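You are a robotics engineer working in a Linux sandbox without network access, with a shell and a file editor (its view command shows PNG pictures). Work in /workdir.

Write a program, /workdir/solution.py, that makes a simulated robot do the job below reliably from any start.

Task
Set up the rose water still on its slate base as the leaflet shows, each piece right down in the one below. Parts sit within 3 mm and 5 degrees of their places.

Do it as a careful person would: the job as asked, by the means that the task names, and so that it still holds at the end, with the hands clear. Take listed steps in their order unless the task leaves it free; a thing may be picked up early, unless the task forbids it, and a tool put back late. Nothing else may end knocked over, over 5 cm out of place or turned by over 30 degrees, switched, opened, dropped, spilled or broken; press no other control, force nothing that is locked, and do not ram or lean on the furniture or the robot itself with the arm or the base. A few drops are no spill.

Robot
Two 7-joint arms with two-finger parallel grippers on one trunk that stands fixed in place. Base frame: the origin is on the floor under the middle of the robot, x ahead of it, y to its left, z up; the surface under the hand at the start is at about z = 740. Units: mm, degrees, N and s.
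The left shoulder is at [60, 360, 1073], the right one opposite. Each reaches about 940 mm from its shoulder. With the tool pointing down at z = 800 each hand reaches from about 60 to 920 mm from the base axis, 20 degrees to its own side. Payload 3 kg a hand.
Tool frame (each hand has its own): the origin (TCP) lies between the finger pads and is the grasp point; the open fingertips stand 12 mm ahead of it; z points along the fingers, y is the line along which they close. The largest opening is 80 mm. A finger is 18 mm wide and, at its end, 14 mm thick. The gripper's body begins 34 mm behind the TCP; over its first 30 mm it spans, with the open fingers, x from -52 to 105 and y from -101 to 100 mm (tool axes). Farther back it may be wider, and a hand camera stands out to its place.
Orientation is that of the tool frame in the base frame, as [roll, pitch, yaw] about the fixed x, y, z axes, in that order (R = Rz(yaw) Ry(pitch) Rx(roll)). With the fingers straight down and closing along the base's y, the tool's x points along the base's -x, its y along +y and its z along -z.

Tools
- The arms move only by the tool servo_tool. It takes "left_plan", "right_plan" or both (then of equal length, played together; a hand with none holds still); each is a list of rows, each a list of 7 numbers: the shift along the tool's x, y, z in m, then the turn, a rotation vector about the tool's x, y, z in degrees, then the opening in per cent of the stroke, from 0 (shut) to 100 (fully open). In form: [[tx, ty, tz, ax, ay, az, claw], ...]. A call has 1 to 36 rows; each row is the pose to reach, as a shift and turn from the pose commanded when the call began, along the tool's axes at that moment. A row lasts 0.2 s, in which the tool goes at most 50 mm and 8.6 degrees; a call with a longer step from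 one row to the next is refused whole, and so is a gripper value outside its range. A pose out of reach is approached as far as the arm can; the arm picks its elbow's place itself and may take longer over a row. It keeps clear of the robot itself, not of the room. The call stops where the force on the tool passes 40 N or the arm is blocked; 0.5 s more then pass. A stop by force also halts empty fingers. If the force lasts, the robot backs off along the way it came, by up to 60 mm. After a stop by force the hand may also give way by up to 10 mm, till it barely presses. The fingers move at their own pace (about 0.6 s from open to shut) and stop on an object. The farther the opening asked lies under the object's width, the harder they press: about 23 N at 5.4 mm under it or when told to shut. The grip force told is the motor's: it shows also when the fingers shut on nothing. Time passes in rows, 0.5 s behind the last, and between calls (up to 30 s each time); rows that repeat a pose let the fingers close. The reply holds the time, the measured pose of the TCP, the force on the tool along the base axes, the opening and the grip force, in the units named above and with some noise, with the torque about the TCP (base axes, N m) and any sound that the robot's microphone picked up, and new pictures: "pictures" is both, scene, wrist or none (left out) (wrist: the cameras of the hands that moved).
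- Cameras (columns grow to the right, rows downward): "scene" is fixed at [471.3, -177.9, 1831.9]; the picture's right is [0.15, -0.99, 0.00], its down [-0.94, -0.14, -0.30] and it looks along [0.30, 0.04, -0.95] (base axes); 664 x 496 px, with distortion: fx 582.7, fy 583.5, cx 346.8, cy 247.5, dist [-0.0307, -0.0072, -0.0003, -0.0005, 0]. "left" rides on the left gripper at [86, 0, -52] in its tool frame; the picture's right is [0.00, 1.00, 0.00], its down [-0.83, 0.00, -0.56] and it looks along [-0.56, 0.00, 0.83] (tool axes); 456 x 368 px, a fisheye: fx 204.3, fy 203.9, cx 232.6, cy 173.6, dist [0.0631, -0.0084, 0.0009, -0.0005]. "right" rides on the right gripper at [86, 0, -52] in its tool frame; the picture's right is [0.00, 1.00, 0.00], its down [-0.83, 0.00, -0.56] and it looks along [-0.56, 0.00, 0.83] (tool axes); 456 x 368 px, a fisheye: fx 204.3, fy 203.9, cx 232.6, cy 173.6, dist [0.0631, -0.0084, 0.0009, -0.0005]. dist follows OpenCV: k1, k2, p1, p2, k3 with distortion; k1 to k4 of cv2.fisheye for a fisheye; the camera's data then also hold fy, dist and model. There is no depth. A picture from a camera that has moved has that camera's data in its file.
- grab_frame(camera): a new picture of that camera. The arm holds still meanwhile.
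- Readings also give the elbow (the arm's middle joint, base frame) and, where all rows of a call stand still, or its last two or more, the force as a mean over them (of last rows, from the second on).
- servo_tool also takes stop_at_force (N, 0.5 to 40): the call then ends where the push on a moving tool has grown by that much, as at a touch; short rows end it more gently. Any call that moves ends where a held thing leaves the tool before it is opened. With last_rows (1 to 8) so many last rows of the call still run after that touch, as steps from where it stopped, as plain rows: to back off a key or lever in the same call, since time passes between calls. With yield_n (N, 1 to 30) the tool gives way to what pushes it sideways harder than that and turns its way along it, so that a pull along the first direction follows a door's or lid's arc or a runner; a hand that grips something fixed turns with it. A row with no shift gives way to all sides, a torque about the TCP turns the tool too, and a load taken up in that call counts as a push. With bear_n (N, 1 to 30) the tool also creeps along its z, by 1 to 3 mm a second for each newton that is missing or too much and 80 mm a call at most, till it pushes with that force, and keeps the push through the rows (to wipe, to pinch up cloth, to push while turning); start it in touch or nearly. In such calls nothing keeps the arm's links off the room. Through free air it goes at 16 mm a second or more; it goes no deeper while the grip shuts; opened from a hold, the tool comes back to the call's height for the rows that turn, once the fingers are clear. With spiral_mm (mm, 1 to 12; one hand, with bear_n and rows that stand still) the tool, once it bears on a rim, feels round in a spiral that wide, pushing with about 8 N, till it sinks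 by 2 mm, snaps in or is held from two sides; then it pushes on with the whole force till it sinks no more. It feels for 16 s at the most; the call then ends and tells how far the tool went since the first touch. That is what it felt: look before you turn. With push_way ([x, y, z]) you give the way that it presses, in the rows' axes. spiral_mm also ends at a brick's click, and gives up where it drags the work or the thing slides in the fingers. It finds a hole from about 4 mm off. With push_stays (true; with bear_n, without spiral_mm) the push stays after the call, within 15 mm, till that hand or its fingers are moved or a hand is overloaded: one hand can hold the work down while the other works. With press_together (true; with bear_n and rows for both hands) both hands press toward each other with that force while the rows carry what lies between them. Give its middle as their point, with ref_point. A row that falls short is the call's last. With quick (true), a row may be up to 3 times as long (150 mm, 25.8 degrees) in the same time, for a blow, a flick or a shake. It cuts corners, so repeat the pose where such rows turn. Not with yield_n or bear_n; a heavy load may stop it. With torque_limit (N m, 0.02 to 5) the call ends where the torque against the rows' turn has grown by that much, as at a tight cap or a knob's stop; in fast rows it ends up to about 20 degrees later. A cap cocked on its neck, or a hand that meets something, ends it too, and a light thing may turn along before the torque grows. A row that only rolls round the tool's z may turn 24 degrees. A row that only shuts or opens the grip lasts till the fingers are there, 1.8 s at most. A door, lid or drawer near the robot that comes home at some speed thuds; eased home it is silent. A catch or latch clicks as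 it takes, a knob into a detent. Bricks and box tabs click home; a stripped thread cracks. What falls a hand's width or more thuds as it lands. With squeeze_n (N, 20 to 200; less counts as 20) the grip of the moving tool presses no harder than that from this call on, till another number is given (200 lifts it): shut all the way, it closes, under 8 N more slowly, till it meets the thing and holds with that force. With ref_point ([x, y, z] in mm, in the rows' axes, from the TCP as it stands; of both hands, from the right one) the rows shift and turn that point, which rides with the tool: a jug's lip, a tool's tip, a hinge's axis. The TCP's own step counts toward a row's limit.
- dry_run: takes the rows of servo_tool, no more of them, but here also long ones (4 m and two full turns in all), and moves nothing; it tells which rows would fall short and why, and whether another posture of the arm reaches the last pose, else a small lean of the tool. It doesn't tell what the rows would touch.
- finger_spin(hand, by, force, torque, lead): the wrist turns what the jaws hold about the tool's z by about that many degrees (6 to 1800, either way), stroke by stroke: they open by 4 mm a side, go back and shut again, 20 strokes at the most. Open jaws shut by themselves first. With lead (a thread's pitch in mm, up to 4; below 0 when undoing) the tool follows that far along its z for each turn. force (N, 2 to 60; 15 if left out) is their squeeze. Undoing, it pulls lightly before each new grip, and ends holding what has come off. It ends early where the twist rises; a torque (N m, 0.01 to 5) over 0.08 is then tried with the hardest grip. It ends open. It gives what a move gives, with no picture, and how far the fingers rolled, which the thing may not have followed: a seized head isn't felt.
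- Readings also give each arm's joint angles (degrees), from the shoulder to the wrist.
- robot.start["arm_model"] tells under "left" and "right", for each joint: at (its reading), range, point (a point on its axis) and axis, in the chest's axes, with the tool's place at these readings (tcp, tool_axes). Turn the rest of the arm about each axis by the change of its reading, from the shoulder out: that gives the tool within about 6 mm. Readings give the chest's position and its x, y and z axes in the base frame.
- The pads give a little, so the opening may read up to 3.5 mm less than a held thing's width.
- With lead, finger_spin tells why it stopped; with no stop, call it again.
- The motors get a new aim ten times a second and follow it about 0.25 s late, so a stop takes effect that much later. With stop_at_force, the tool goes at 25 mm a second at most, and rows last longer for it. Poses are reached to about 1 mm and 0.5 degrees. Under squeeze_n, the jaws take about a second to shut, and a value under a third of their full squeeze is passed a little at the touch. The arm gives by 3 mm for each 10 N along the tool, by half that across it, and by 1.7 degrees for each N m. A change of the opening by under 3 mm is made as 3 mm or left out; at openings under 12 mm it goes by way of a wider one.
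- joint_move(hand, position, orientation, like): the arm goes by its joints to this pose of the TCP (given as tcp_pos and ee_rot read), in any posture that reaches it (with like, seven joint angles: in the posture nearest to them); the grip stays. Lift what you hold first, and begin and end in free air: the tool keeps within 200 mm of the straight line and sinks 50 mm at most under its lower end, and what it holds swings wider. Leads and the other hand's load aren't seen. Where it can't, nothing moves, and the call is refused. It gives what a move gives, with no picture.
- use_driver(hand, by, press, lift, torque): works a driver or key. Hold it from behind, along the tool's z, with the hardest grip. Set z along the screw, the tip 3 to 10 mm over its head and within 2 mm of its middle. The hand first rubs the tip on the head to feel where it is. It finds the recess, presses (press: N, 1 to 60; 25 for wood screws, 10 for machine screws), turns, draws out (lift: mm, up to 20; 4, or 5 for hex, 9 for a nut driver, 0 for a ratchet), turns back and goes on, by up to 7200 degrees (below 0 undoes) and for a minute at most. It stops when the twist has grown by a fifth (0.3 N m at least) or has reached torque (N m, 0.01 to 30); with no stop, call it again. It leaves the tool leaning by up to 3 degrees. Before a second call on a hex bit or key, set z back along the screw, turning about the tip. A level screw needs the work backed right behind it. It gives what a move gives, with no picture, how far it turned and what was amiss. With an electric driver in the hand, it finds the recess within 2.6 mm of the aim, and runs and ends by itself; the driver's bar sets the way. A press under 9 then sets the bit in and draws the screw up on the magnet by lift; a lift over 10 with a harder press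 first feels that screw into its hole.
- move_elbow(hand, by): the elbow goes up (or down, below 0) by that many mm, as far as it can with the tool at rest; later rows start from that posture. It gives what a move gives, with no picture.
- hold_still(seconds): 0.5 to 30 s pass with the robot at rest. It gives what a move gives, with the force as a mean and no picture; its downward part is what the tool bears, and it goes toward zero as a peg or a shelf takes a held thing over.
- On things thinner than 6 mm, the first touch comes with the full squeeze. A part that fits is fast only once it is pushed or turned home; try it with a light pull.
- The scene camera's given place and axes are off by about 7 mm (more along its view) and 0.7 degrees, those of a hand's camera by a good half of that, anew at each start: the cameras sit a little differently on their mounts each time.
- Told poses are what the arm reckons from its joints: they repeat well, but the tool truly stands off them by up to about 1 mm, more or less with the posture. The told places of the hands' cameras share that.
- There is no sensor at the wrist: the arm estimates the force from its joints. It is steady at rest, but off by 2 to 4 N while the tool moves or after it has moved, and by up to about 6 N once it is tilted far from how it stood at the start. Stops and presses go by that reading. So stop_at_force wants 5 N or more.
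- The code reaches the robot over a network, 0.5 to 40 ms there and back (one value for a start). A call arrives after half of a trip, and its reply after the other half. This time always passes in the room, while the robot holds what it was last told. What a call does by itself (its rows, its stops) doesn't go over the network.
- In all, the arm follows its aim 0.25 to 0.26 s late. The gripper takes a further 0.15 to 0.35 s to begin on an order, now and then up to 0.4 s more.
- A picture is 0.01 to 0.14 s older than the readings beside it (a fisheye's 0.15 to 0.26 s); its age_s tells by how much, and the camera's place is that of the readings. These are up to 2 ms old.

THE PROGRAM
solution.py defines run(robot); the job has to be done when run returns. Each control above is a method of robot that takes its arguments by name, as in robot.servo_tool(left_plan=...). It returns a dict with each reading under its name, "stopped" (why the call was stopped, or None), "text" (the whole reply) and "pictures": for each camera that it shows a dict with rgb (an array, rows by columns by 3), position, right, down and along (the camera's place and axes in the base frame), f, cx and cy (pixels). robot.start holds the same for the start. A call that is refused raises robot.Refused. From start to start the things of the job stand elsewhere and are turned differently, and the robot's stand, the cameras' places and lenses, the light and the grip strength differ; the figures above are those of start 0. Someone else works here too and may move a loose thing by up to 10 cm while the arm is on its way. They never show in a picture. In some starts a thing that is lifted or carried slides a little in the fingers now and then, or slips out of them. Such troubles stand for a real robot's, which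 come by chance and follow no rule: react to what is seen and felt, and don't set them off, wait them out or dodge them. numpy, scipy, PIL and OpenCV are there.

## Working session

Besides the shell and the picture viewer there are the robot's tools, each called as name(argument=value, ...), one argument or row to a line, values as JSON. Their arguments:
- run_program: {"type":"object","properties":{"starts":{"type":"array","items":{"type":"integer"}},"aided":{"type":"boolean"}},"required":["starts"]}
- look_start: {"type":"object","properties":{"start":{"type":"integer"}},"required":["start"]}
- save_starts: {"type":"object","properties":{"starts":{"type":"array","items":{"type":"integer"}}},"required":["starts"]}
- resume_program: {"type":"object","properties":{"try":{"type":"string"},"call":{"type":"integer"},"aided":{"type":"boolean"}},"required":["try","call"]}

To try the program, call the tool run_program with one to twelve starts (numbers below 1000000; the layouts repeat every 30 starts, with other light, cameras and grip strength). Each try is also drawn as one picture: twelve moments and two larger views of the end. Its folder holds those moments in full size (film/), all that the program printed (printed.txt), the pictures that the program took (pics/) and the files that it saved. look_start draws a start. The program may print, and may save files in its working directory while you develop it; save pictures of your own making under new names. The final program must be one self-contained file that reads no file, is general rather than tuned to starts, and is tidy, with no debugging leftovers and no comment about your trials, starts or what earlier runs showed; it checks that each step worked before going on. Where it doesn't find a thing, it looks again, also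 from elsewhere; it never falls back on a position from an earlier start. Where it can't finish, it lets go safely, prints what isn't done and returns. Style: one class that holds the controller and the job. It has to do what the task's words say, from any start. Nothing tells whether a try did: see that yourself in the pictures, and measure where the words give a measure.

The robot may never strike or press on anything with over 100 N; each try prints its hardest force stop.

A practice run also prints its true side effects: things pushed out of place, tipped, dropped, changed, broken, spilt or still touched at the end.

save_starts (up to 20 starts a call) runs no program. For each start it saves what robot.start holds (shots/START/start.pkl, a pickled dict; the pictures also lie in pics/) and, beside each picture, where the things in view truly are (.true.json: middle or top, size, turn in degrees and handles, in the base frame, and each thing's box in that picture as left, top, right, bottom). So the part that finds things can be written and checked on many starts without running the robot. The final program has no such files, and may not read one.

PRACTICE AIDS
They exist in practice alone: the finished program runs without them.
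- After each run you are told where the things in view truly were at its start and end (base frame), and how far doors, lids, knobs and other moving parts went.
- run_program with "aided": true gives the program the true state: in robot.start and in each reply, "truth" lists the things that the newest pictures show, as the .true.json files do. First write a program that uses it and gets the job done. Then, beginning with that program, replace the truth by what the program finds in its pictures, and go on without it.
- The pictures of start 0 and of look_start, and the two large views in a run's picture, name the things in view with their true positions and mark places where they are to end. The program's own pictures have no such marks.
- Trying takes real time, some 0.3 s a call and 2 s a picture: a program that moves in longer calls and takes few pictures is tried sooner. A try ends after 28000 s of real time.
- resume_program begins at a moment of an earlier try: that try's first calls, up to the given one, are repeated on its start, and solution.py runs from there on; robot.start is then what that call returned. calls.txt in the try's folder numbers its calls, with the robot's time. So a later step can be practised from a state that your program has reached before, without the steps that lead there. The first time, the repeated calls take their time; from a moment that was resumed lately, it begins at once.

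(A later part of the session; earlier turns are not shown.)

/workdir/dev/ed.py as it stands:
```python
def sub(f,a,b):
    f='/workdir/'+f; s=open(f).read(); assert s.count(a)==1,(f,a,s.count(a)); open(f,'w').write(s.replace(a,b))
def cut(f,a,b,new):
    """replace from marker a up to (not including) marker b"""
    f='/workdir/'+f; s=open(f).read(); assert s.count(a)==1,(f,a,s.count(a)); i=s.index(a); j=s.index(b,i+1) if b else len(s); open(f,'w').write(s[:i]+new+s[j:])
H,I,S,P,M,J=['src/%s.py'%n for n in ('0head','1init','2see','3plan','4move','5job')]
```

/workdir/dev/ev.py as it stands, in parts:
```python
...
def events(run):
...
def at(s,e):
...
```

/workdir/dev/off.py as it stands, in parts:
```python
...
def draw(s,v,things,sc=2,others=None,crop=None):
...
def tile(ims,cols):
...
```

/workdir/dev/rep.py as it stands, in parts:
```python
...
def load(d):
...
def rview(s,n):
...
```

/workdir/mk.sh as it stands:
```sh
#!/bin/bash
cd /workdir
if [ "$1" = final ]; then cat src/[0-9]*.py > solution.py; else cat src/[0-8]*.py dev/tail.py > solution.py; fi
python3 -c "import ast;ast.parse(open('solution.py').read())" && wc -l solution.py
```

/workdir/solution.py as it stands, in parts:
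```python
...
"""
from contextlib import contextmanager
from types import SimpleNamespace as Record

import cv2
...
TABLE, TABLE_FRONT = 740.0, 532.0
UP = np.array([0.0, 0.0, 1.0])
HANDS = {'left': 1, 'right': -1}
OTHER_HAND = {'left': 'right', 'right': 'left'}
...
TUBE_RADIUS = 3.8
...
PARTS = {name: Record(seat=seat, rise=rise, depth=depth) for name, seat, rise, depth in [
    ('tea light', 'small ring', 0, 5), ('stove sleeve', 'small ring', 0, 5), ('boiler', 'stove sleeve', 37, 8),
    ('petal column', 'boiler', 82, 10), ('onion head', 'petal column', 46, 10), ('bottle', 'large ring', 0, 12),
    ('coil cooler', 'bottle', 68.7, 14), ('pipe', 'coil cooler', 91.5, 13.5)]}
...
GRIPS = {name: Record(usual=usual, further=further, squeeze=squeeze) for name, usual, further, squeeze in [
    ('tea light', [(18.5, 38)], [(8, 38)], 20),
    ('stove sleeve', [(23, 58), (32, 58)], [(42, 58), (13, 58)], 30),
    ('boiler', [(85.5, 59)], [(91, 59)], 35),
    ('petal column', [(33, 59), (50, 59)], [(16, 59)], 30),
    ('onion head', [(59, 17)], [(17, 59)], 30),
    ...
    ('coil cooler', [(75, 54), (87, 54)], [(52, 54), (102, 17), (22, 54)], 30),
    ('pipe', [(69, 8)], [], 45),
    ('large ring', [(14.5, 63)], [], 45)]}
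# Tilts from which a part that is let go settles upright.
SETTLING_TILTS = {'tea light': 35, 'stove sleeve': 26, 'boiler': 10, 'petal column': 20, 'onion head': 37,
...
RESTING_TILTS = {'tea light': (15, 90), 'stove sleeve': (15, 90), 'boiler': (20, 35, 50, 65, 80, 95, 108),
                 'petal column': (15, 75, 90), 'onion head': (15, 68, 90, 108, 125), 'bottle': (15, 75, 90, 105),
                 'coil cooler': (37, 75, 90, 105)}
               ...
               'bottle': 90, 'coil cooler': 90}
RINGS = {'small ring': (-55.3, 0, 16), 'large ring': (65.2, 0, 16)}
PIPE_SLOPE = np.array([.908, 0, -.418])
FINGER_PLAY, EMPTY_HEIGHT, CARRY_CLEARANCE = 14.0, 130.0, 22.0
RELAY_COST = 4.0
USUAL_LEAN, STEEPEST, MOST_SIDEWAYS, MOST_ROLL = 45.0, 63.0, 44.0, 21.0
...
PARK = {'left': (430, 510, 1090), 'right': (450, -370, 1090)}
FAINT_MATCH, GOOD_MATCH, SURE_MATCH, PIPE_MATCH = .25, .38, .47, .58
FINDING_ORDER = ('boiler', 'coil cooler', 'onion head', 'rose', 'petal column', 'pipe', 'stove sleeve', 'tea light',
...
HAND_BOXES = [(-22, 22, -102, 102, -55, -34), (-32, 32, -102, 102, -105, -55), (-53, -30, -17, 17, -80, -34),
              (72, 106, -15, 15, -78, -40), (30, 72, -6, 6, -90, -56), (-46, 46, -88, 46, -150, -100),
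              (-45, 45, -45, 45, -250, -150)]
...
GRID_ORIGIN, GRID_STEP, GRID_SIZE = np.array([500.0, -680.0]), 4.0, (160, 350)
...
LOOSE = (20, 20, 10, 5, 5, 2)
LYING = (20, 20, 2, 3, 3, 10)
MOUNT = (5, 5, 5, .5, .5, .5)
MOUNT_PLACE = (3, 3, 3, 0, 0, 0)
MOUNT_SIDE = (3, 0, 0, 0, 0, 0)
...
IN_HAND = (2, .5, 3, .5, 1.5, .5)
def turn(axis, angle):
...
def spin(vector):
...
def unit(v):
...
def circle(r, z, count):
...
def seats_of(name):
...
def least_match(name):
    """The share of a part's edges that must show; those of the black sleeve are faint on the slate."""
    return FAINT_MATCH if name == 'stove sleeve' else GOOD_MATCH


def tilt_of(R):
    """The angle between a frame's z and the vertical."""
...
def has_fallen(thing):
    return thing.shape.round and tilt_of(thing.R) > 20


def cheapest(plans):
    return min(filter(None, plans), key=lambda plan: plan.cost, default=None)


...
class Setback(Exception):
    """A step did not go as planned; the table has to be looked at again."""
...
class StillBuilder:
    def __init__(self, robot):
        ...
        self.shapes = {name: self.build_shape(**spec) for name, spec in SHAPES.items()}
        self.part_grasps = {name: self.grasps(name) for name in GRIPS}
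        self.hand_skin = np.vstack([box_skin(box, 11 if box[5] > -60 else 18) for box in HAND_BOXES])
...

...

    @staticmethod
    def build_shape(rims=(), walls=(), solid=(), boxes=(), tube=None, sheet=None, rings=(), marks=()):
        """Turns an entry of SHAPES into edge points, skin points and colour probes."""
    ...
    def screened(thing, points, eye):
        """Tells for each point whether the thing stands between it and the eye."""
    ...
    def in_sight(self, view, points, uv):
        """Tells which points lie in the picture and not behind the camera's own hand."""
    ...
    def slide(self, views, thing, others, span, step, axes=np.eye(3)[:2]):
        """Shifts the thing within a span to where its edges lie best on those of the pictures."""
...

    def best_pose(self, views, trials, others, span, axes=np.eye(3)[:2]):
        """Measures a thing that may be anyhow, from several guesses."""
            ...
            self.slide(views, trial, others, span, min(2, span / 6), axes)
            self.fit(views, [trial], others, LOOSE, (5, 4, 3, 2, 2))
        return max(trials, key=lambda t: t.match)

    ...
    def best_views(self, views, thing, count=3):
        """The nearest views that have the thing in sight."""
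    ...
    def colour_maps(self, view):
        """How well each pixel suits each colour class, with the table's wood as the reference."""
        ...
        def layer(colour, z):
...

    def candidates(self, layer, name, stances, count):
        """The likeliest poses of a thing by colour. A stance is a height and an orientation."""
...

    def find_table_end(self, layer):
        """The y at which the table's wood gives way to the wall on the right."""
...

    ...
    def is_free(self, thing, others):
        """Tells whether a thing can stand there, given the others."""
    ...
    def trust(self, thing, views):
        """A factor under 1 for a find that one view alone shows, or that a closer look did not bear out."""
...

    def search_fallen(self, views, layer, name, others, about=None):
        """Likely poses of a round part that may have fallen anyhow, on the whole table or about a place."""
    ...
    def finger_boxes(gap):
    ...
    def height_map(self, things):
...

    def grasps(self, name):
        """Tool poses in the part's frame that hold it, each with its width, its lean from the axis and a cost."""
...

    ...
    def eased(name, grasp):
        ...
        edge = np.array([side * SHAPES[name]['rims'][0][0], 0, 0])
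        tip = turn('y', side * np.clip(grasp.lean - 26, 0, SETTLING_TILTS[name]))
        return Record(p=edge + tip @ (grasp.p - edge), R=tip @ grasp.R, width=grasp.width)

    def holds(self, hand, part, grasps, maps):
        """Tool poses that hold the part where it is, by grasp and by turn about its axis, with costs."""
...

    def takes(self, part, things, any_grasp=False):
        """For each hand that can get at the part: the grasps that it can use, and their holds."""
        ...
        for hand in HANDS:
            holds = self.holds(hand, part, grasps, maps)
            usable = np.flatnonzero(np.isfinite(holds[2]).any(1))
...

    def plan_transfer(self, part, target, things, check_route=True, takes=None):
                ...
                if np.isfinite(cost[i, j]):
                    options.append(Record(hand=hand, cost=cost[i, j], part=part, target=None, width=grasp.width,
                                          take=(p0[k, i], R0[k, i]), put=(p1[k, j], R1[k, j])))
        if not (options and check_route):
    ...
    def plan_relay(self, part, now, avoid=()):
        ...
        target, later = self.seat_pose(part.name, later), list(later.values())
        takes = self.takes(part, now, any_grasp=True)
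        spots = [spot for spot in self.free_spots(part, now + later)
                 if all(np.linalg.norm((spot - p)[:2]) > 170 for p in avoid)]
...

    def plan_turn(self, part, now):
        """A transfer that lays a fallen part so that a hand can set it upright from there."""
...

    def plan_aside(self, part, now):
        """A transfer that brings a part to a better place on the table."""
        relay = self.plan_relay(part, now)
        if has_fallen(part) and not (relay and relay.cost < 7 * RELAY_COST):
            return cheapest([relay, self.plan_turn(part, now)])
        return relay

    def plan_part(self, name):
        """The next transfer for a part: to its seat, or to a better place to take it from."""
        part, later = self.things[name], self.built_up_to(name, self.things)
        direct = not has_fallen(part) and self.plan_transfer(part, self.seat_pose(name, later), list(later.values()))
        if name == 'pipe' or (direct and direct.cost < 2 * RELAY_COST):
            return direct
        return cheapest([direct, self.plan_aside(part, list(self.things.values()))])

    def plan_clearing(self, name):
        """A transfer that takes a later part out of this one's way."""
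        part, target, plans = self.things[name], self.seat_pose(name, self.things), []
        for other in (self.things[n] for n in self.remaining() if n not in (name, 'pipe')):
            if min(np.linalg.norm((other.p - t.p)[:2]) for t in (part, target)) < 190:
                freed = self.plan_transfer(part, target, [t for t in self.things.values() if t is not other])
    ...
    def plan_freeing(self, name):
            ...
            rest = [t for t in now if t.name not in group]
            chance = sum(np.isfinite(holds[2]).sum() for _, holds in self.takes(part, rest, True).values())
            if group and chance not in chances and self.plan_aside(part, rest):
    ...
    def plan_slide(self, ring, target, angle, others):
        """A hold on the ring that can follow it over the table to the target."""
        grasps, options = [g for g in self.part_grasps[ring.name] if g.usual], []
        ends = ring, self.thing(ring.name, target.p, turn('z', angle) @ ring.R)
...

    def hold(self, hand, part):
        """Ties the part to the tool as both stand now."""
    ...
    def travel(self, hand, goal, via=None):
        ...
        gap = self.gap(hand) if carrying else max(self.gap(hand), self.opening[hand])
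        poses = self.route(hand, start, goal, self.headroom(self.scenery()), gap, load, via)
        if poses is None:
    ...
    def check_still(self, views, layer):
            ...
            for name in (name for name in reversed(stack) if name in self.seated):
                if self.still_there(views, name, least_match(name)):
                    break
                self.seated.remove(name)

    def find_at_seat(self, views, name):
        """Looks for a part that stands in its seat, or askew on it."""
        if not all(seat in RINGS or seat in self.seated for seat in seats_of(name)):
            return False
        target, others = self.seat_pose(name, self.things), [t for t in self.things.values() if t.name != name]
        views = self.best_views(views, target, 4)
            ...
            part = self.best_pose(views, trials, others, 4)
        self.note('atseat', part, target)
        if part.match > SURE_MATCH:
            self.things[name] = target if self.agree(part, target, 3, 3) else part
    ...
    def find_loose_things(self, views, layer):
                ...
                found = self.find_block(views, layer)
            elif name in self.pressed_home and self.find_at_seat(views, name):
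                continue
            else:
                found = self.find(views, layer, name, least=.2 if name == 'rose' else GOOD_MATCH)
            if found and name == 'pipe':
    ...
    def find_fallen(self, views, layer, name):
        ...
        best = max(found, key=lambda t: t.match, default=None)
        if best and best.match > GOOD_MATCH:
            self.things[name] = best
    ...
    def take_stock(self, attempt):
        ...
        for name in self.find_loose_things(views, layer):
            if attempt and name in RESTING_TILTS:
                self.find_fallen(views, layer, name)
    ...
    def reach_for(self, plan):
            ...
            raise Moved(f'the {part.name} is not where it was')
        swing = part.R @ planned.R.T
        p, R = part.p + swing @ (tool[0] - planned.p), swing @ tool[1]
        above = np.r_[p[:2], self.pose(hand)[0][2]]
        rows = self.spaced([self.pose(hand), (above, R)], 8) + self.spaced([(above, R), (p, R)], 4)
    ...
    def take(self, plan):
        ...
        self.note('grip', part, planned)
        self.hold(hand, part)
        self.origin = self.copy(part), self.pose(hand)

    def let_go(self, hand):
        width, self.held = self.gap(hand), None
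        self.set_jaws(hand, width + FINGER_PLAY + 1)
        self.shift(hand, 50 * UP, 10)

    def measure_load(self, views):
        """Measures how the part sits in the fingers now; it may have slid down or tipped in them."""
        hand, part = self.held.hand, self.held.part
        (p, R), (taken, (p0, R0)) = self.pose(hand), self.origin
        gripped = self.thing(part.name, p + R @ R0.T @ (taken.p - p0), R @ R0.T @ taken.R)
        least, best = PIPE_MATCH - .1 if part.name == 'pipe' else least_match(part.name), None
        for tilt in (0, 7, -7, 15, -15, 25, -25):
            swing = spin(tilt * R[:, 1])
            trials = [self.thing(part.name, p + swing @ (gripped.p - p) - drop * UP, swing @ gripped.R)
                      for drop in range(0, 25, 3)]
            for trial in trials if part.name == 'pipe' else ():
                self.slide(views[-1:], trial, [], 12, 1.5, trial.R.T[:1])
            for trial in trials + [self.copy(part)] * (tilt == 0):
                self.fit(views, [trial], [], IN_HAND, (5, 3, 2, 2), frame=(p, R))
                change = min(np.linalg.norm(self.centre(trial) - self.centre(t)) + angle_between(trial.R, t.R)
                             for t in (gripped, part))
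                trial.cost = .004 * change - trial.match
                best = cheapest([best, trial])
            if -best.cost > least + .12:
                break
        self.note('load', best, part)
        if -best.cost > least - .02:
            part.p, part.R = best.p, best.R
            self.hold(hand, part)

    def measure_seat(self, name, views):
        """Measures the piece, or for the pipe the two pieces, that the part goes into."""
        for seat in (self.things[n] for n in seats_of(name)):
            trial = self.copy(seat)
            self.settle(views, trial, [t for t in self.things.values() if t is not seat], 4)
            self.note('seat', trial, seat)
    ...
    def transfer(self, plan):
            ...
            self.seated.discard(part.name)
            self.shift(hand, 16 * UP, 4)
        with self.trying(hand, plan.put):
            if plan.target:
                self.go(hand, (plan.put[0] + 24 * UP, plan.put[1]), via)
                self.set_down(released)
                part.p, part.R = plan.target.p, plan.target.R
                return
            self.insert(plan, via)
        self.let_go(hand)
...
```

```bash
cd /workdir/dev; cat > f3.py <<'E'
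from ev import *
s=new(); ims=[]
for run in ('023_start6','023_start3','023_start2'):
    E=events(run) if 0 else None
    rec=s.rec=load('/workdir/runs/'+run)
    ns={'023_start6':(182,184,186,190),'023_start3':(75,77,79,90),'023_start2':(196,198,200,218)}[run]
    for n in ns:
        while rec[n][0]!='grab_frame': n-=1
        v=rview(s,n); t=[x for x in rec[n][2]['truth'] if x['name']=='coil cooler']
        if t: ims.append(draw(s,v,[],3,crop=(np.array(t[0]['centre']),65)))
cv2.imwrite('/tmp/a.png',tile(ims,4))
E
python3 f3.py
```

```text
(no output)
```

View /tmp/a.png

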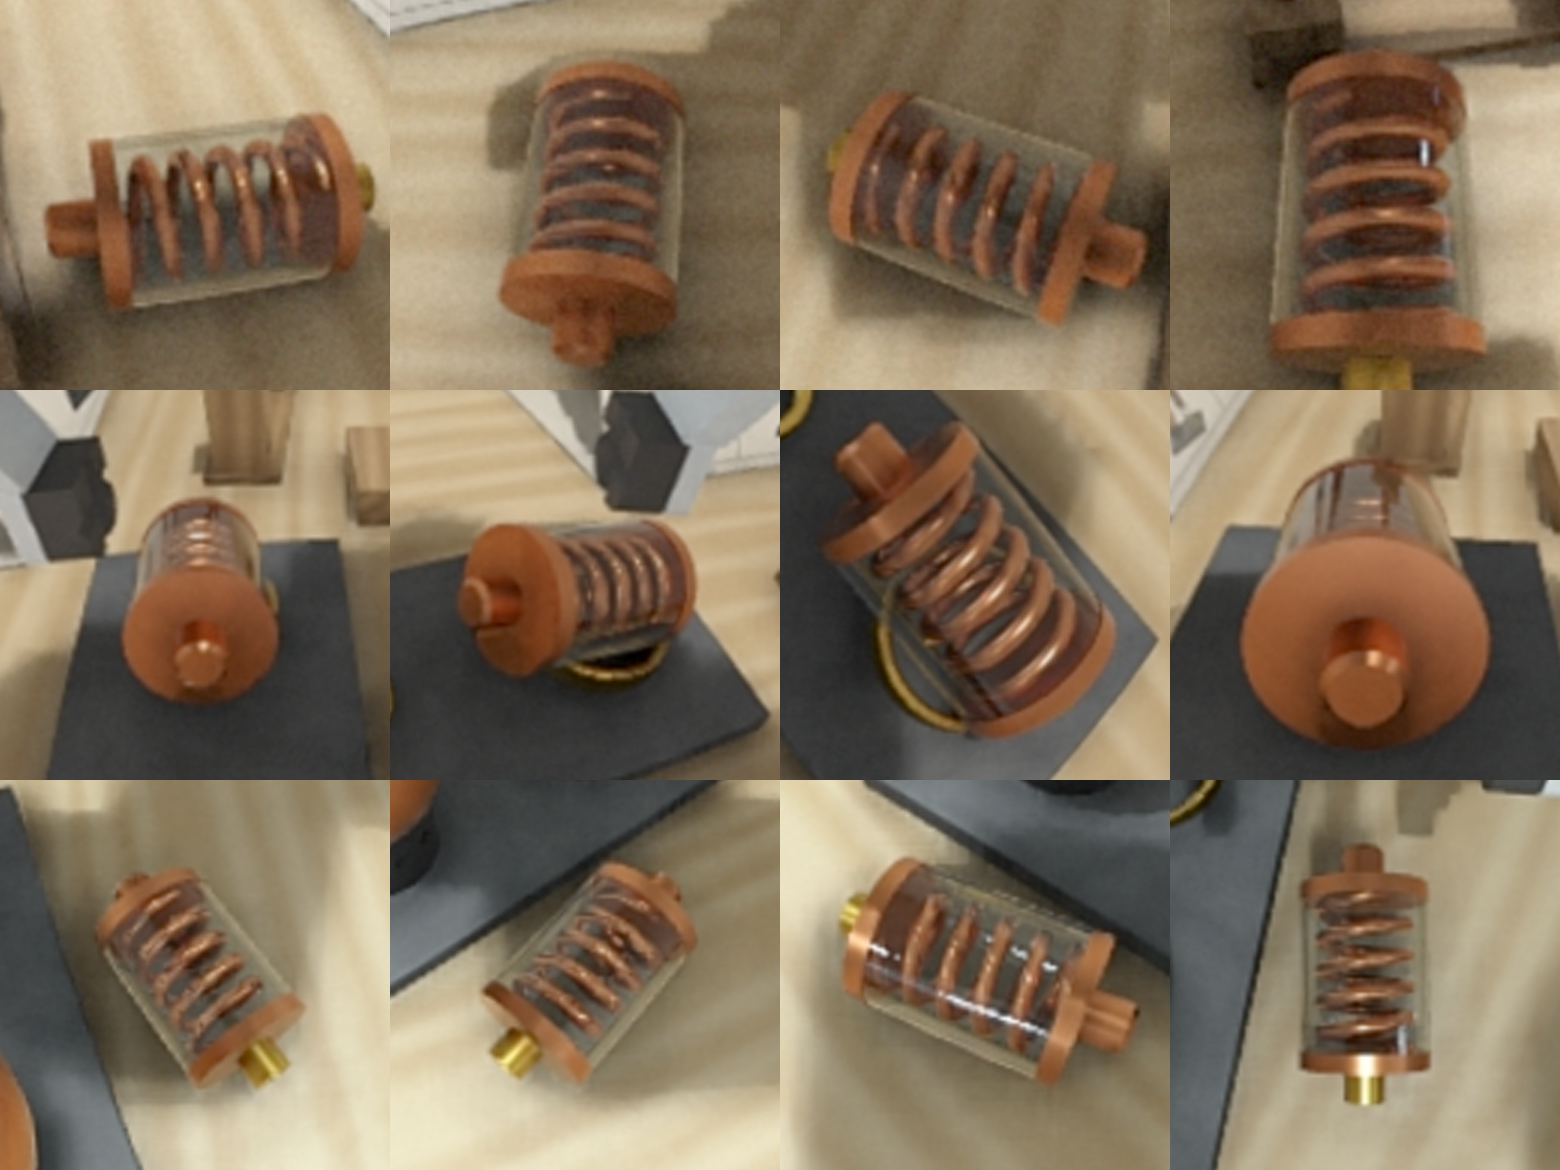

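```bash
cd /workdir/dev; cat > f4.py <<'E'
from ev import *
s=new(); ims=[]
for run in ('021_start21','021_start24','021_start22'):
    E=events(run); s.rec=load('/workdir/runs/'+run)
    for e in E:
        if e['name'] in('stove sleeve',) and e['tag'] in('hover','grip','fallen') or run[-1]=='4' and e['name'] in('petal column','tea light') and e['tag'] in('hover','grip'):
            at(s,e); n=e['n']
            while s.rec[n][0]!='grab_frame': n-=1
            t=s.thing(e['name'],e['p'],e['R']); v=rview(s,n)
            v.picture['rgb']=np.uint8(255*(v.picture['rgb']/255.)**.7)
            ims.append(draw(s,v,[],2.4,crop=(s.centre(t),75)))
cv2.imwrite('/tmp/a.png',tile(ims[:15],5))
E
python3 f4.py
```

```text
(no output)
```

View /tmp/a.png

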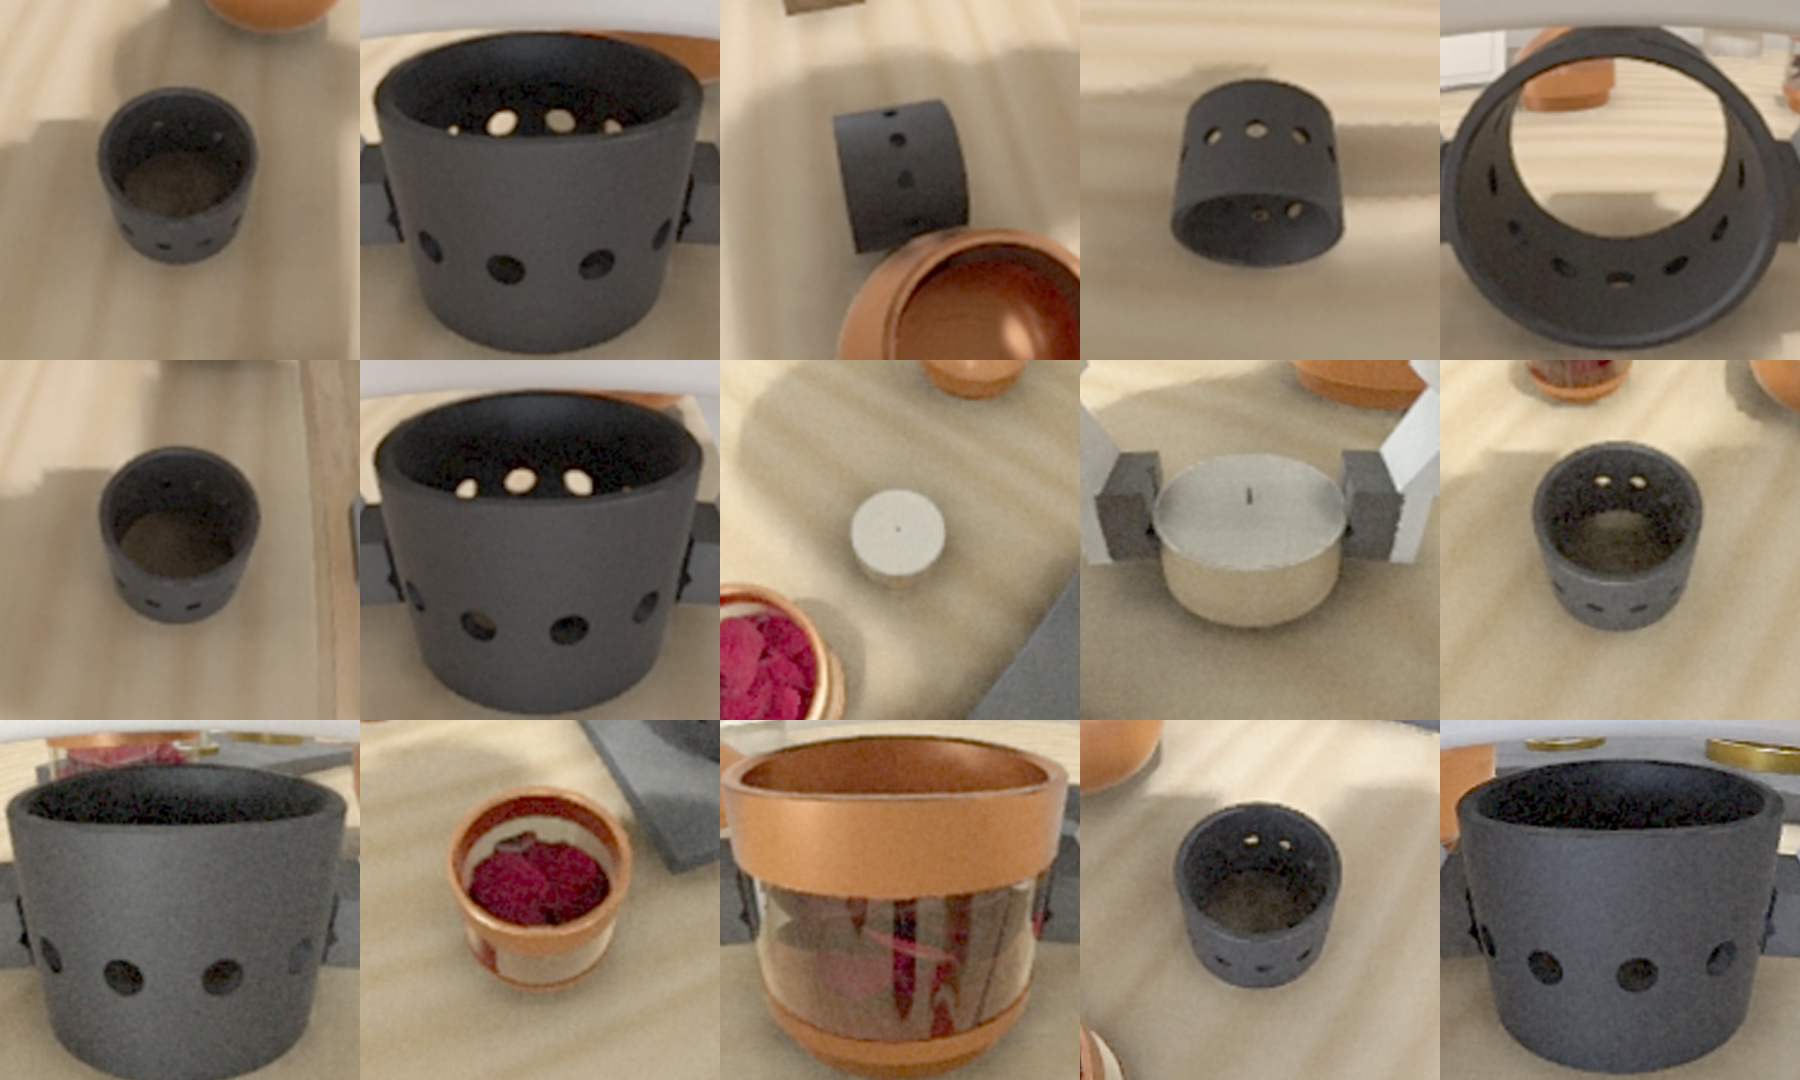

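```bash
cd /workdir/dev; cat > f5.py <<'E'
from ev import *
s=new(); ims=[]
for run in ('021_start21','021_start24','021_start22','021_start20','021_start23','018_start0'):
    E=events(run); s.rec=load('/workdir/runs/'+run)
    for e in E:
        if e['name'] in('stove sleeve',) and e['tag'] in('grip','fallen'):
            at(s,e); n=e['n']
            t=s.thing(e['name'],e['p'],e['R']); v=rview(s,n)
            if e['tag']=='grip':
                if has_fallen(t): continue
                s.fit([v],[t],[],(3,3,3,.1,.1,.1),(5,4,3,2,2))
            eye=(s.camera(v)[0]-t.p)@t.R; a=np.arctan2(eye[1],eye[0])+np.radians(np.arange(-60,60,.5)); z=np.arange(50,-5,-.25)
            P=np.stack(np.broadcast_arrays(29*np.cos(a)[None],29*np.sin(a)[None],z[:,None]),-1)@t.R.T+t.p
            im=np.uint8(255*np.clip(sample(v.tone,s.project(v,P))/130,0,1)**.7)[...,::-1].copy()
            for zz in(0,22.5,45): im[int((50-zz)*4),::4]=(0,255,0)
            ims.append(im)
cv2.imwrite('/tmp/a.png',tile(ims,4))
E
python3 f5.py; grep -h -i "sleeve" ../shots/0/pics/000_scene.true.json | head -c 0
```

```text
(no output)
```

View /tmp/a.png

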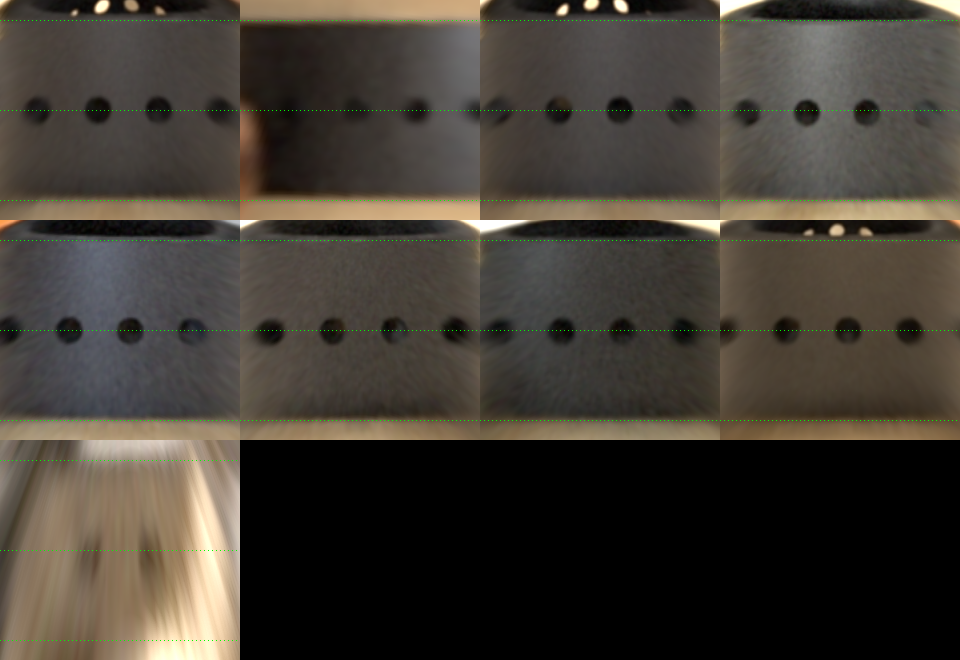

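```bash
cd /workdir; cp -r src /tmp/src_022; grep -h "pipe   found" runs/018*/log.txt runs/02[12]*/log.txt | sed 's/.* m0/0/; s/ axis.*//' | sort -n | tr '\n' ' '; cd dev; python3 - <<'E'
from ed import *
# ---- tables
cut(H,"# Tilts from which a part that is let go settles upright.","RINGS = {","""# For each part: the tilt from which it settles upright when let go, those in which it lies on the table, and those
# in which it may come to rest against other things.
TILTS = {name: Record(settling=settling, lying=lying, resting=lying + propped) for name, settling, lying, propped in [
    ('tea light', 35, (90,), (15,)),
    ('stove sleeve', 26, (90,), (15,)),
    ('boiler', 10, (105,), (20, 35, 50, 65, 80, 92)),
    ('petal column', 20, (90,), (15, 75, 105)),
    ('onion head', 37, (122,), (15, 68, 90, 108)),
    ('bottle', 14, (90,), (15, 75, 105)),
    ('coil cooler', 0, (90,), (37, 75, 105)),
    ('pipe', 0, (90, -90), ())]}
""")
sub(H,"""    ('pipe', [(69, 8)], [], 45),
""","""    ('pipe', [], [], 45),
""")
sub(H,"PIPE_SLOPE = np.array([.908, 0, -.418])\n","""
# Places on the pipe for the fingers, each with the way that the tube runs there.
PIPE_SLOPE, LONG_LEG, SHORT_LEG = (np.array(place) for place in [
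    [(-2, 0, 69), (.908, 0, -.418)], [(60.3, 0, 20), (0, 0, -1)], [(-60.3, 0, 68), (0, 0, -1)]])
HANDOVER = np.array([620.0, 0.0, 1030.0])

""")
sub(H,"FAINT_MATCH, GOOD_MATCH, SURE_MATCH, PIPE_MATCH = .25, .38, .47, .58","FAINT_MATCH, GOOD_MATCH, SURE_MATCH = .25, .38, .47")
sub(H,"""    return FAINT_MATCH if name == 'stove sleeve' else GOOD_MATCH""","""    return {'stove sleeve': FAINT_MATCH, 'pipe': SURE_MATCH}.get(name, GOOD_MATCH)""")
sub(H,"""    return thing.shape.round and tilt_of(thing.R) > 20""","""    return tilt_of(thing.R) > 20""")
sub(H,"from contextlib import contextmanager\n","from contextlib import contextmanager\nfrom itertools import product\n")
sub(H,"LYING = (20, 20, 2, 3, 3, 10)\n","LYING = (20, 20, 2, 3, 3, 10)\nFREE = (20, 20, 20, 20, 20, 20)\n")
sub(H,"def cheapest(plans):","""def carried(tool, before, after):
    \"\"\"The tool pose that stands to a thing after a move as the given one did before it.\"\"\"
    swing = after.R @ before.R.T
    return after.p + swing @ (tool[0] - before.p), swing @ tool[1]


def cheapest(plans):""")
sub(I,"{name: self.grasps(name) for name in GRIPS}","{name: self.pipe_grasps() if name == 'pipe' else self.round_grasps(name) for name in GRIPS}")
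# ---- seeing
sub(S,"def best_pose(self, views, trials, others, span, axes=np.eye(3)[:2]):","def best_pose(self, views, trials, others, span, axes=np.eye(3)[:2], slack=LOOSE):")
sub(S,"self.fit(views, [trial], others, LOOSE, (5, 4, 3, 2, 2))","self.fit(views, [trial], others, slack, (5, 4, 3, 2, 2))")
cut(S,"    def candidates(self","    def find_table_end","""    def candidates(self, layer, name, stances, count, probes=None):
        \"\"\"The likeliest poses of a thing by colour. A stance is a height and an orientation.\"\"\"
        probes = probes or self.shapes[name].probes
        best, choice = np.zeros(GRID_SIZE, np.float32), np.zeros(GRID_SIZE, int)
        for k, (z, R) in enumerate(stances):
            merit = np.zeros_like(best)
            for colour, weight, points in probes:
                for x, y, height in points @ R.T:
                    i, j = 60 + int(round(x / GRID_STEP)), 60 + int(round(y / GRID_STEP))
                    merit += weight / len(points) * layer(colour, z + height)[i:i + GRID_SIZE[0], j:j + GRID_SIZE[1]]
            choice[merit > best] = k
            best = np.maximum(best, merit)
        best /= sum(weight for _, weight, _ in probes if weight > 0)
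        peaks = np.argwhere((best == ndimage.maximum_filter(best, 15)) & (best > .1))
        things = []
        for i, j in sorted(peaks, key=lambda cell: -best[tuple(cell)])[:count]:
            z, R = stances[choice[i, j]]
            things.append(self.thing(name, (*(GRID_ORIGIN + GRID_STEP * np.array([i, j])), z), R))
            things[-1].colour = best[i, j]
        return things

""")
sub(S,"[:keep]\n\n\n","[:keep]\n\n")
cut(S,"    def search_fallen(self",None,'''    def brass_end_up(self, views, cooler):
        """Turns the cooler's pose end for end if its brass spout shows at the foot; the outline cannot tell."""
        ends, lead = cooler.p + np.outer((3, cooler.shape.height - 3), cooler.R[:, 2]), 0
        for view in views:
            eye, uv, colours = self.camera(view)[0], self.project(view, ends), self.colour_maps(view)
            seen = self.in_sight(view, ends, uv) & ~self.screened(cooler, ends + 13 * unit(eye - ends), eye)
            lead += (sample(colours['brass'] - colours['copper'], uv[None])[0] * seen) @ (-1, 1)
        self.note('brass %.2f' % lead)
        if lead < 0:
            cooler.p, cooler.R = cooler.p + cooler.shape.height * cooler.R[:, 2], cooler.R @ turn('x', 180)

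    def rough_places(self, guesses, others, about):
        """The first three guesses that lie apart from each other, in free places, and near the given place if any."""
        chosen = []
        for guess in guesses:
            middle = self.centre(guess)
            if (len(chosen) < 3 and middle[0] < 930 and self.is_free(guess, others)
                    and (about is None or np.linalg.norm((middle - about)[:2]) < 130)
                    and all(np.linalg.norm(middle - self.centre(other)) > 50 for other in chosen)):
                chosen.append(guess)
        return chosen

    def search_fallen(self, views, layer, name, others, about=None):
        """Likely poses of a part that may have fallen anyhow, on the whole table or about a place."""
        if name == 'pipe':
            return self.search_fallen_pipe(views, layer, others, about)
        ways = [np.eye(3)] + [turn('z', yaw) @ turn('y', tilt) for tilt in TILTS[name].resting
                              for yaw in np.arange(0, 360, 12 / np.sin(np.radians(tilt)))]
        stances = [(self.laid(name, UP, R).p[2] + lift, R) for R in ways[::2] for lift in (0, 16)]
        heights = self.height_map([t for t in others if t.name in ('slate', 'cooler block', 'tea light', *RINGS)])
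        found = []
        for guess in self.rough_places(self.candidates(layer, name, stances, 60), others, about):
            near = self.best_views(views, guess)
            trials = [self.laid(name, self.centre(guess), R, heights) for R in ways]
            for trial in trials:
                self.slide(near, trial, others, 20, 2.5)
                self.fit(near, [trial], others, LYING, (5, 3))
            found.append(self.best_pose(near, sorted(trials, key=lambda t: -t.match)[:8], others, 6))
            found[-1].match *= self.trust(found[-1], near)
            if name == 'coil cooler' and has_fallen(found[-1]):
                self.brass_end_up(near, found[-1])
            if found[-1].match > SURE_MATCH + .08:
                break
        return found

    def search_fallen_pipe(self, views, layer, others, about):
        """Likely poses of the pipe, lying flat or propped up."""
        points, ways = (values[3::8] for values in self.shapes['pipe'].tube)
        beside = 13 * np.cross(ways, (0, 1, 0))
        probes = [('copper', 1, points), ('copper', -.5, points + beside), ('copper', -.5, points - beside)]
        flat = [turn('z', yaw) @ turn('x', tilt) for yaw in range(0, 360, 6) for tilt in TILTS['pipe'].lying]
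        props = [spin(tilt * axis) for tilt, count in ((12, 6), (25, 8), (40, 10)) for axis in circle(1, 0, count)]
        stances = [(TABLE + TUBE_RADIUS + lift, R) for R in flat for lift in (0, 16, 28)]
        stances += [(self.laid('pipe', UP, prop @ R).p[2], prop @ R) for R in flat for prop in props]
        found = []
        for guess in self.rough_places(self.candidates(layer, 'pipe', stances, 60, probes), [], about):
            near, middle = self.best_views(views, guess), self.centre(guess)
            trials = [self.thing('pipe', middle + prop @ (guess.p - middle), prop @ guess.R)
                      for prop in [np.eye(3)] + props[:6]]
            found.append(self.best_pose(near, trials, others, 8, np.eye(3), FREE))
            found[-1].match *= self.trust(found[-1], near)
        return found

''')
# ---- planning
cut(P,"    def grasps(self, name):","    @staticmethod\n    def eased",'''    def grasp(self, name, p, R, width, cost, kinds):
        """A tool pose in the part's frame, with the uses that it suits. None if the hand would touch the part."""
        skin = (self.shapes[name].skin - p) @ R
        for box in np.array(HAND_BOXES + ([] if 'plain' in kinds else self.finger_boxes(width + 6))):
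            if ((skin > box[::2] - 1) & (skin < box[1::2] + 1)).all(1).any():
                return None
        usual = {'usual'} if 'plain' in kinds and tilt_of(-R) < USUAL_LEAN else set()
        return Record(p=p, R=R, width=width, lean=tilt_of(-R), cost=cost, kinds={'any', *kinds, *usual})

    @staticmethod
    def fingertip_reach(R, way):
        """How far the fingertips' corners stand out from the TCP in a given way."""
        return 12 * abs(R[:, 2] @ way) + 9 * abs(R[:, 0] @ way)

    def round_grasps(self, name):
        """Grasps across a round part, at each of its heights and with all leans from its axis."""
        grasps = []
        for rank, (height, width) in enumerate(GRIPS[name].usual + GRIPS[name].further):
            for R in (tool_axes(0, lean) for lean in sorted(range(-174, 181, 6), key=abs)):
                plain = rank < len(GRIPS[name].usual)
                back = max(0, self.fingertip_reach(R, UP) - 12) * UP if plain else -4 * R[:, 2]
                grasps.append(self.grasp(name, height * UP + back, R, width, 2 * rank, ['plain'] * plain))
        return list(filter(None, grasps))

    def pipe_grasps(self):
        """Grasps on the pipe: from above on its slope, and from either side for when it has fallen."""
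        grasps, (point, way) = [], PIPE_SLOPE
        for yaw, lean, roll in product((0, 180), range(-32, 33, 8), range(-30, 31, 6)):
            R = spin(roll * way) @ tool_axes(yaw, lean)
            kinds = ['plain'] + ['taking'] * (roll == 0 and abs(lean) < 20)
            grasps.append(self.grasp('pipe', point + max(0, self.fingertip_reach(R, UP) - 12) * UP, R, 8, 0, kinds))
        for place, side, end, lean, roll in product((LONG_LEG, SHORT_LEG, PIPE_SLOPE), (-1, 1), (-1, 1),
                                                    (0, -20, 20), (0, -25, 25)):
            x, z = end * place[1], spin(roll * place[1]) @ (0, side, 0)
            R = np.c_[x, np.cross(z, x), z] @ turn('y', lean)
            point = place[0] + 4 * UP * (place is PIPE_SLOPE)
            for cost, depth in ((0, 7), (1, 2.3)):
                grasps.append(self.grasp('pipe', point - (self.fingertip_reach(R, z) - depth) * z, R, 8,
                                         cost + (abs(lean) + abs(roll)) / 10,
                                         ['giving'] * (place is LONG_LEG and end > 0)))
        return list(filter(None, grasps))

''')
sub(P,"SETTLING_TILTS[name]","TILTS[name].settling")
cut(P,"    def takes(self","            holds = self.holds(hand, part, grasps, maps)",'''    def takes(self, part, things, kind='usual', hands=HANDS):
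        """For each hand that can get at the part: the grasps of a kind that it can use, and their holds."""
        grasps, takes = [g for g in self.part_grasps[part.name] if kind in g.kinds], {}
        maps = self.obstacle_maps(part, things)
        for hand in hands:
''')
sub(P,"""part=part, target=None, width=grasp.width,
                                          take=(p0[k, i], R0[k, i]), put=(p1[k, j], R1[k, j])))""","""part=part, target=None, onward=None,
                                          width=grasp.width, take=(p0[k, i], R0[k, i]), put=(p1[k, j], R1[k, j])))""")
sub(P,"takes = self.takes(part, now, any_grasp=True)\n        spots","takes = self.takes(part, now, 'any')\n        spots")
cut(P,"    def plan_turn(self","    def plan_aside",'''    def plan_turn(self, part, now, plan_onward):
        """A transfer that lays a fallen part so that the given planner can go on from there."""
        takes, plans = self.takes(part, now, 'any'), []
        for spot in self.free_spots(part, now)[:8] if takes else ():
            for yaw, tilt in product(range(0, 360, 60), TILTS[part.name].lying):
                laid = self.laid(part.name, spot, turn('z', yaw) @ turn('x', tilt))
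                first = self.plan_transfer(part, laid, now, takes=takes)
                second = first and plan_onward(laid)
                if second:
                    first.target = laid
                    first.cost += second.cost + np.linalg.norm(spot - part.p) / 200 + RELAY_COST
                    plans.append(first)
            if len(plans) > 5:
                break
        return cheapest(plans)

    def plan_righting(self, part, now):
        """A transfer that sets a fallen part upright where it lies."""
        stand = self.thing(part.name, (*self.centre(part)[:2], TABLE))
        return self.plan_transfer(part, stand, now, takes=self.takes(part, now, 'any'))

    def plan_receipts(self):
        """Transfers of the pipe to its seat from poses in the air in which the other hand may hold it out."""
        later = self.built_up_to('pipe', self.things)
        target, later, plans = self.seat_pose('pipe', later), list(later.values()), []
        for hand, y, yaw, tilt, end in product(HANDS, (-90, 0, 90), (-30, 0, 30), (35, 45), (0, 180)):
            R = turn('z', yaw) @ turn('x', -HANDS[hand] * tilt) @ turn('z', end)
            offered = self.thing('pipe', HANDOVER + (0, y, 0) - R @ target.shape.middle, R)
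            plans.append(self.plan_transfer(offered, target, later, takes=self.takes(offered, later, 'taking', [hand])))
        return sorted(filter(None, plans), key=lambda plan: plan.cost)

    def plan_handover(self, pipe, now, receipts):
        """A transfer of the fallen pipe, by its long leg, to where the other hand takes it on."""
        takes, plans = self.takes(pipe, now, 'giving'), []
        for receipt in receipts:
            giver = OTHER_HAND[receipt.hand]
            plan = giver in takes and self.plan_transfer(pipe, receipt.part, now, takes={giver: takes[giver]})
            if plan:
                plan.onward, plan.cost = receipt, plan.cost + receipt.cost
                plans.append(plan)
        return cheapest(plans)

''')
cut(P,"    def plan_aside","    def plan_clearing",'''    def plan_aside(self, part, now):
        """A transfer that brings a part to a better place to go on from."""
        if part.name == 'pipe':
            receipts = self.plan_receipts()
            return (self.plan_handover(part, now, receipts)
                    or self.plan_turn(part, now, lambda laid: self.plan_handover(laid, now, receipts[:16])))
        relay = self.plan_relay(part, now)
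        if has_fallen(part) and not (relay and relay.cost < 7 * RELAY_COST):
            return cheapest([relay, self.plan_turn(part, now, lambda laid: self.plan_righting(laid, now))])
        return relay

    def plan_part(self, name):
        """The next transfer for a part: to its seat, or to a better place to take it from."""
        part, later = self.things[name], self.built_up_to(name, self.things)
        direct = not has_fallen(part) and self.plan_transfer(part, self.seat_pose(name, later), list(later.values()))
        if (name == 'pipe' and not has_fallen(part)) or (direct and direct.cost < 2 * RELAY_COST):
            return direct
        return cheapest([direct, self.plan_aside(part, list(self.things.values()))])

''')
sub(P,"self.takes(part, rest, True)","self.takes(part, rest, 'any')")
sub(P,"if g.usual], []","if 'usual' in g.kinds], []")
# ---- moving
sub(M,"""    def hold(self, hand, part):""","""    def phantoms(self):
        \"\"\"Parts that went astray at their seats, and so may still be there, as they would stand in them.\"\"\"
        places = {name: self.seat_pose(name, self.built_up_to(name, self.things)) for name in self.last_places}
        return {name: place for name, place in places.items()
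                if np.linalg.norm((place.p - self.last_places[name])[:2]) < 60}

    def hold(self, hand, part):""")
sub(M,"""        poses = self.route(hand, start, goal, self.headroom(self.scenery()), gap, load, via)""","""        heights = self.headroom(self.scenery() + list(self.phantoms().values()))
        poses = self.route(hand, start, goal, heights, gap, load, via)""")
# ---- job
sub(J,"""                if self.still_there(views, name, least_match(name)):
                    break
                self.seated.remove(name)
""","""                if (self.still_there(views, name, least_match(name))
                        or self.still_there(self.inspect(self.things[name].p), name, least_match(name))):
                    break
                self.seated.remove(name)
                self.last_places[name] = self.centre(self.things[name])
""")
sub(J,"""        if not all(seat in RINGS or seat in self.seated for seat in seats_of(name)):
            return False
""","""        if name not in self.phantoms() or not all(seat in RINGS or seat in self.seated for seat in seats_of(name)):
            return False
""")
sub(J,"""        self.note('atseat', part, target)
""","""        part.match *= self.trust(part, views)
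        self.note('atseat', part, target)
""")
sub(J,"elif name in self.pressed_home and self.find_at_seat(views, name):","elif self.find_at_seat(views, name):")
sub(J,"least=.2 if name == 'rose' else GOOD_MATCH)","least={'rose': .2, 'pipe': SURE_MATCH}.get(name, GOOD_MATCH))")
sub(J,"if attempt and name in RESTING_TILTS:","if attempt and name in PARTS:")
sub(J,"if best and best.match > GOOD_MATCH:","if best and best.match > max(GOOD_MATCH, least_match(name)):")
sub(J,"""        swing = part.R @ planned.R.T
        p, R = part.p + swing @ (tool[0] - planned.p), swing @ tool[1]
""","""        p, R = carried(tool, planned, part)
""")
sub(J,"""        self.hold(hand, part)
        self.origin = self.copy(part), self.pose(hand)
""","""        self.hold(hand, part)
        self.origin = self.copy(part), self.pose(hand)
        self.last_places.pop(part.name, None)

    def hand_over(self, plan, via):
        \"\"\"Holds the pipe out by its leg, and lets the other hand take it by its slope.\"\"\"
        giver, taker, pipe, receipt = plan.hand, plan.onward.hand, plan.part, plan.onward
        self.go(giver, plan.put, via)
        self.opening[taker] = 40.0
        p, R = carried(receipt.take, receipt.part, pipe)
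        self.go(taker, (p - 100 * R[:, 2], R))
        for back in (35, 0):
            views, leg = [self.look(giver), self.look(taker)], pipe.p + pipe.R @ LONG_LEG[0]
            swings = [spin(twist * pipe.R[:, 2]) for twist in (0, -8, 8, -16, 16)]
            seen = self.best_pose(views, [self.thing('pipe', leg + swing @ (pipe.p - leg), swing @ pipe.R)
                                          for swing in swings], [], 8, np.eye(3), FREE)
            self.note('offer', seen, pipe)
            if seen.match > GOOD_MATCH:
                pipe.p, pipe.R = seen.p, seen.R
                self.hold(giver, pipe)
            p, R = carried(receipt.take, receipt.part, pipe)
            self.servo(taker, self.spaced([self.pose(taker), (p - back * R[:, 2], R)], 4), stop_at_force=8)
        self.set_jaws(taker, 0, squeeze_n=GRIPS['pipe'].squeeze)
        caught = abs(self.gap(taker) - receipt.width + 1) < 4
        if caught:
            self.hold(taker, pipe)
        idle = giver if caught else taker
        self.set_jaws(idle, 30)
        self.shift(idle, -80 * self.pose(idle)[1][:, 2], 10)
        self.park(idle)
        if not caught:
            raise Setback('the second hand missed the pipe')
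        self.fit([self.look(taker)], [pipe], [], IN_HAND, (6, 5, 4, 3, 2, 2), frame=self.pose(taker))
        self.hold(taker, pipe)
        spot = (self.free_spots(pipe, self.scenery()) or [self.centre(self.origin[0])])[0]
        place = self.laid('pipe', spot, self.seat_pose('pipe', self.things).R)
        self.origin = place, self.tool_for(place, 0)
""")
sub(J,"least, best = PIPE_MATCH - .1 if part.name == 'pipe' else least_match(part.name), None","least, best = least_match(part.name), None")
sub(J,"""            self.shift(hand, 16 * UP, 4)
        with self.trying(hand, plan.put):
""","""            self.shift(hand, 16 * UP, 4)
        if plan.onward:
            with self.trying(hand, plan.put):
                self.hand_over(plan, via)
            plan, hand, via = plan.onward, plan.onward.hand, None
            plan.part = part
        with self.trying(hand, plan.put):
""")
E
cd ..; ./mk.sh; grep -n "SETTLING\|RESTING_T\|LYING_T\|PIPE_MATCH\|any_grasp\|\.usual" solution.py
```

```text
0.60 0.64 0.66 0.67 0.67 0.68 0.68 0.69 0.71 0.71 0.71 0.71 0.73 0.73 0.74 0.75 0.75 0.76 0.76 0.78 0.78 0.79 0.84 1908 solution.py
834:        for rank, (height, width) in enumerate(GRIPS[name].usual + GRIPS[name].further):
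836:                plain = rank < len(GRIPS[name].usual)
```

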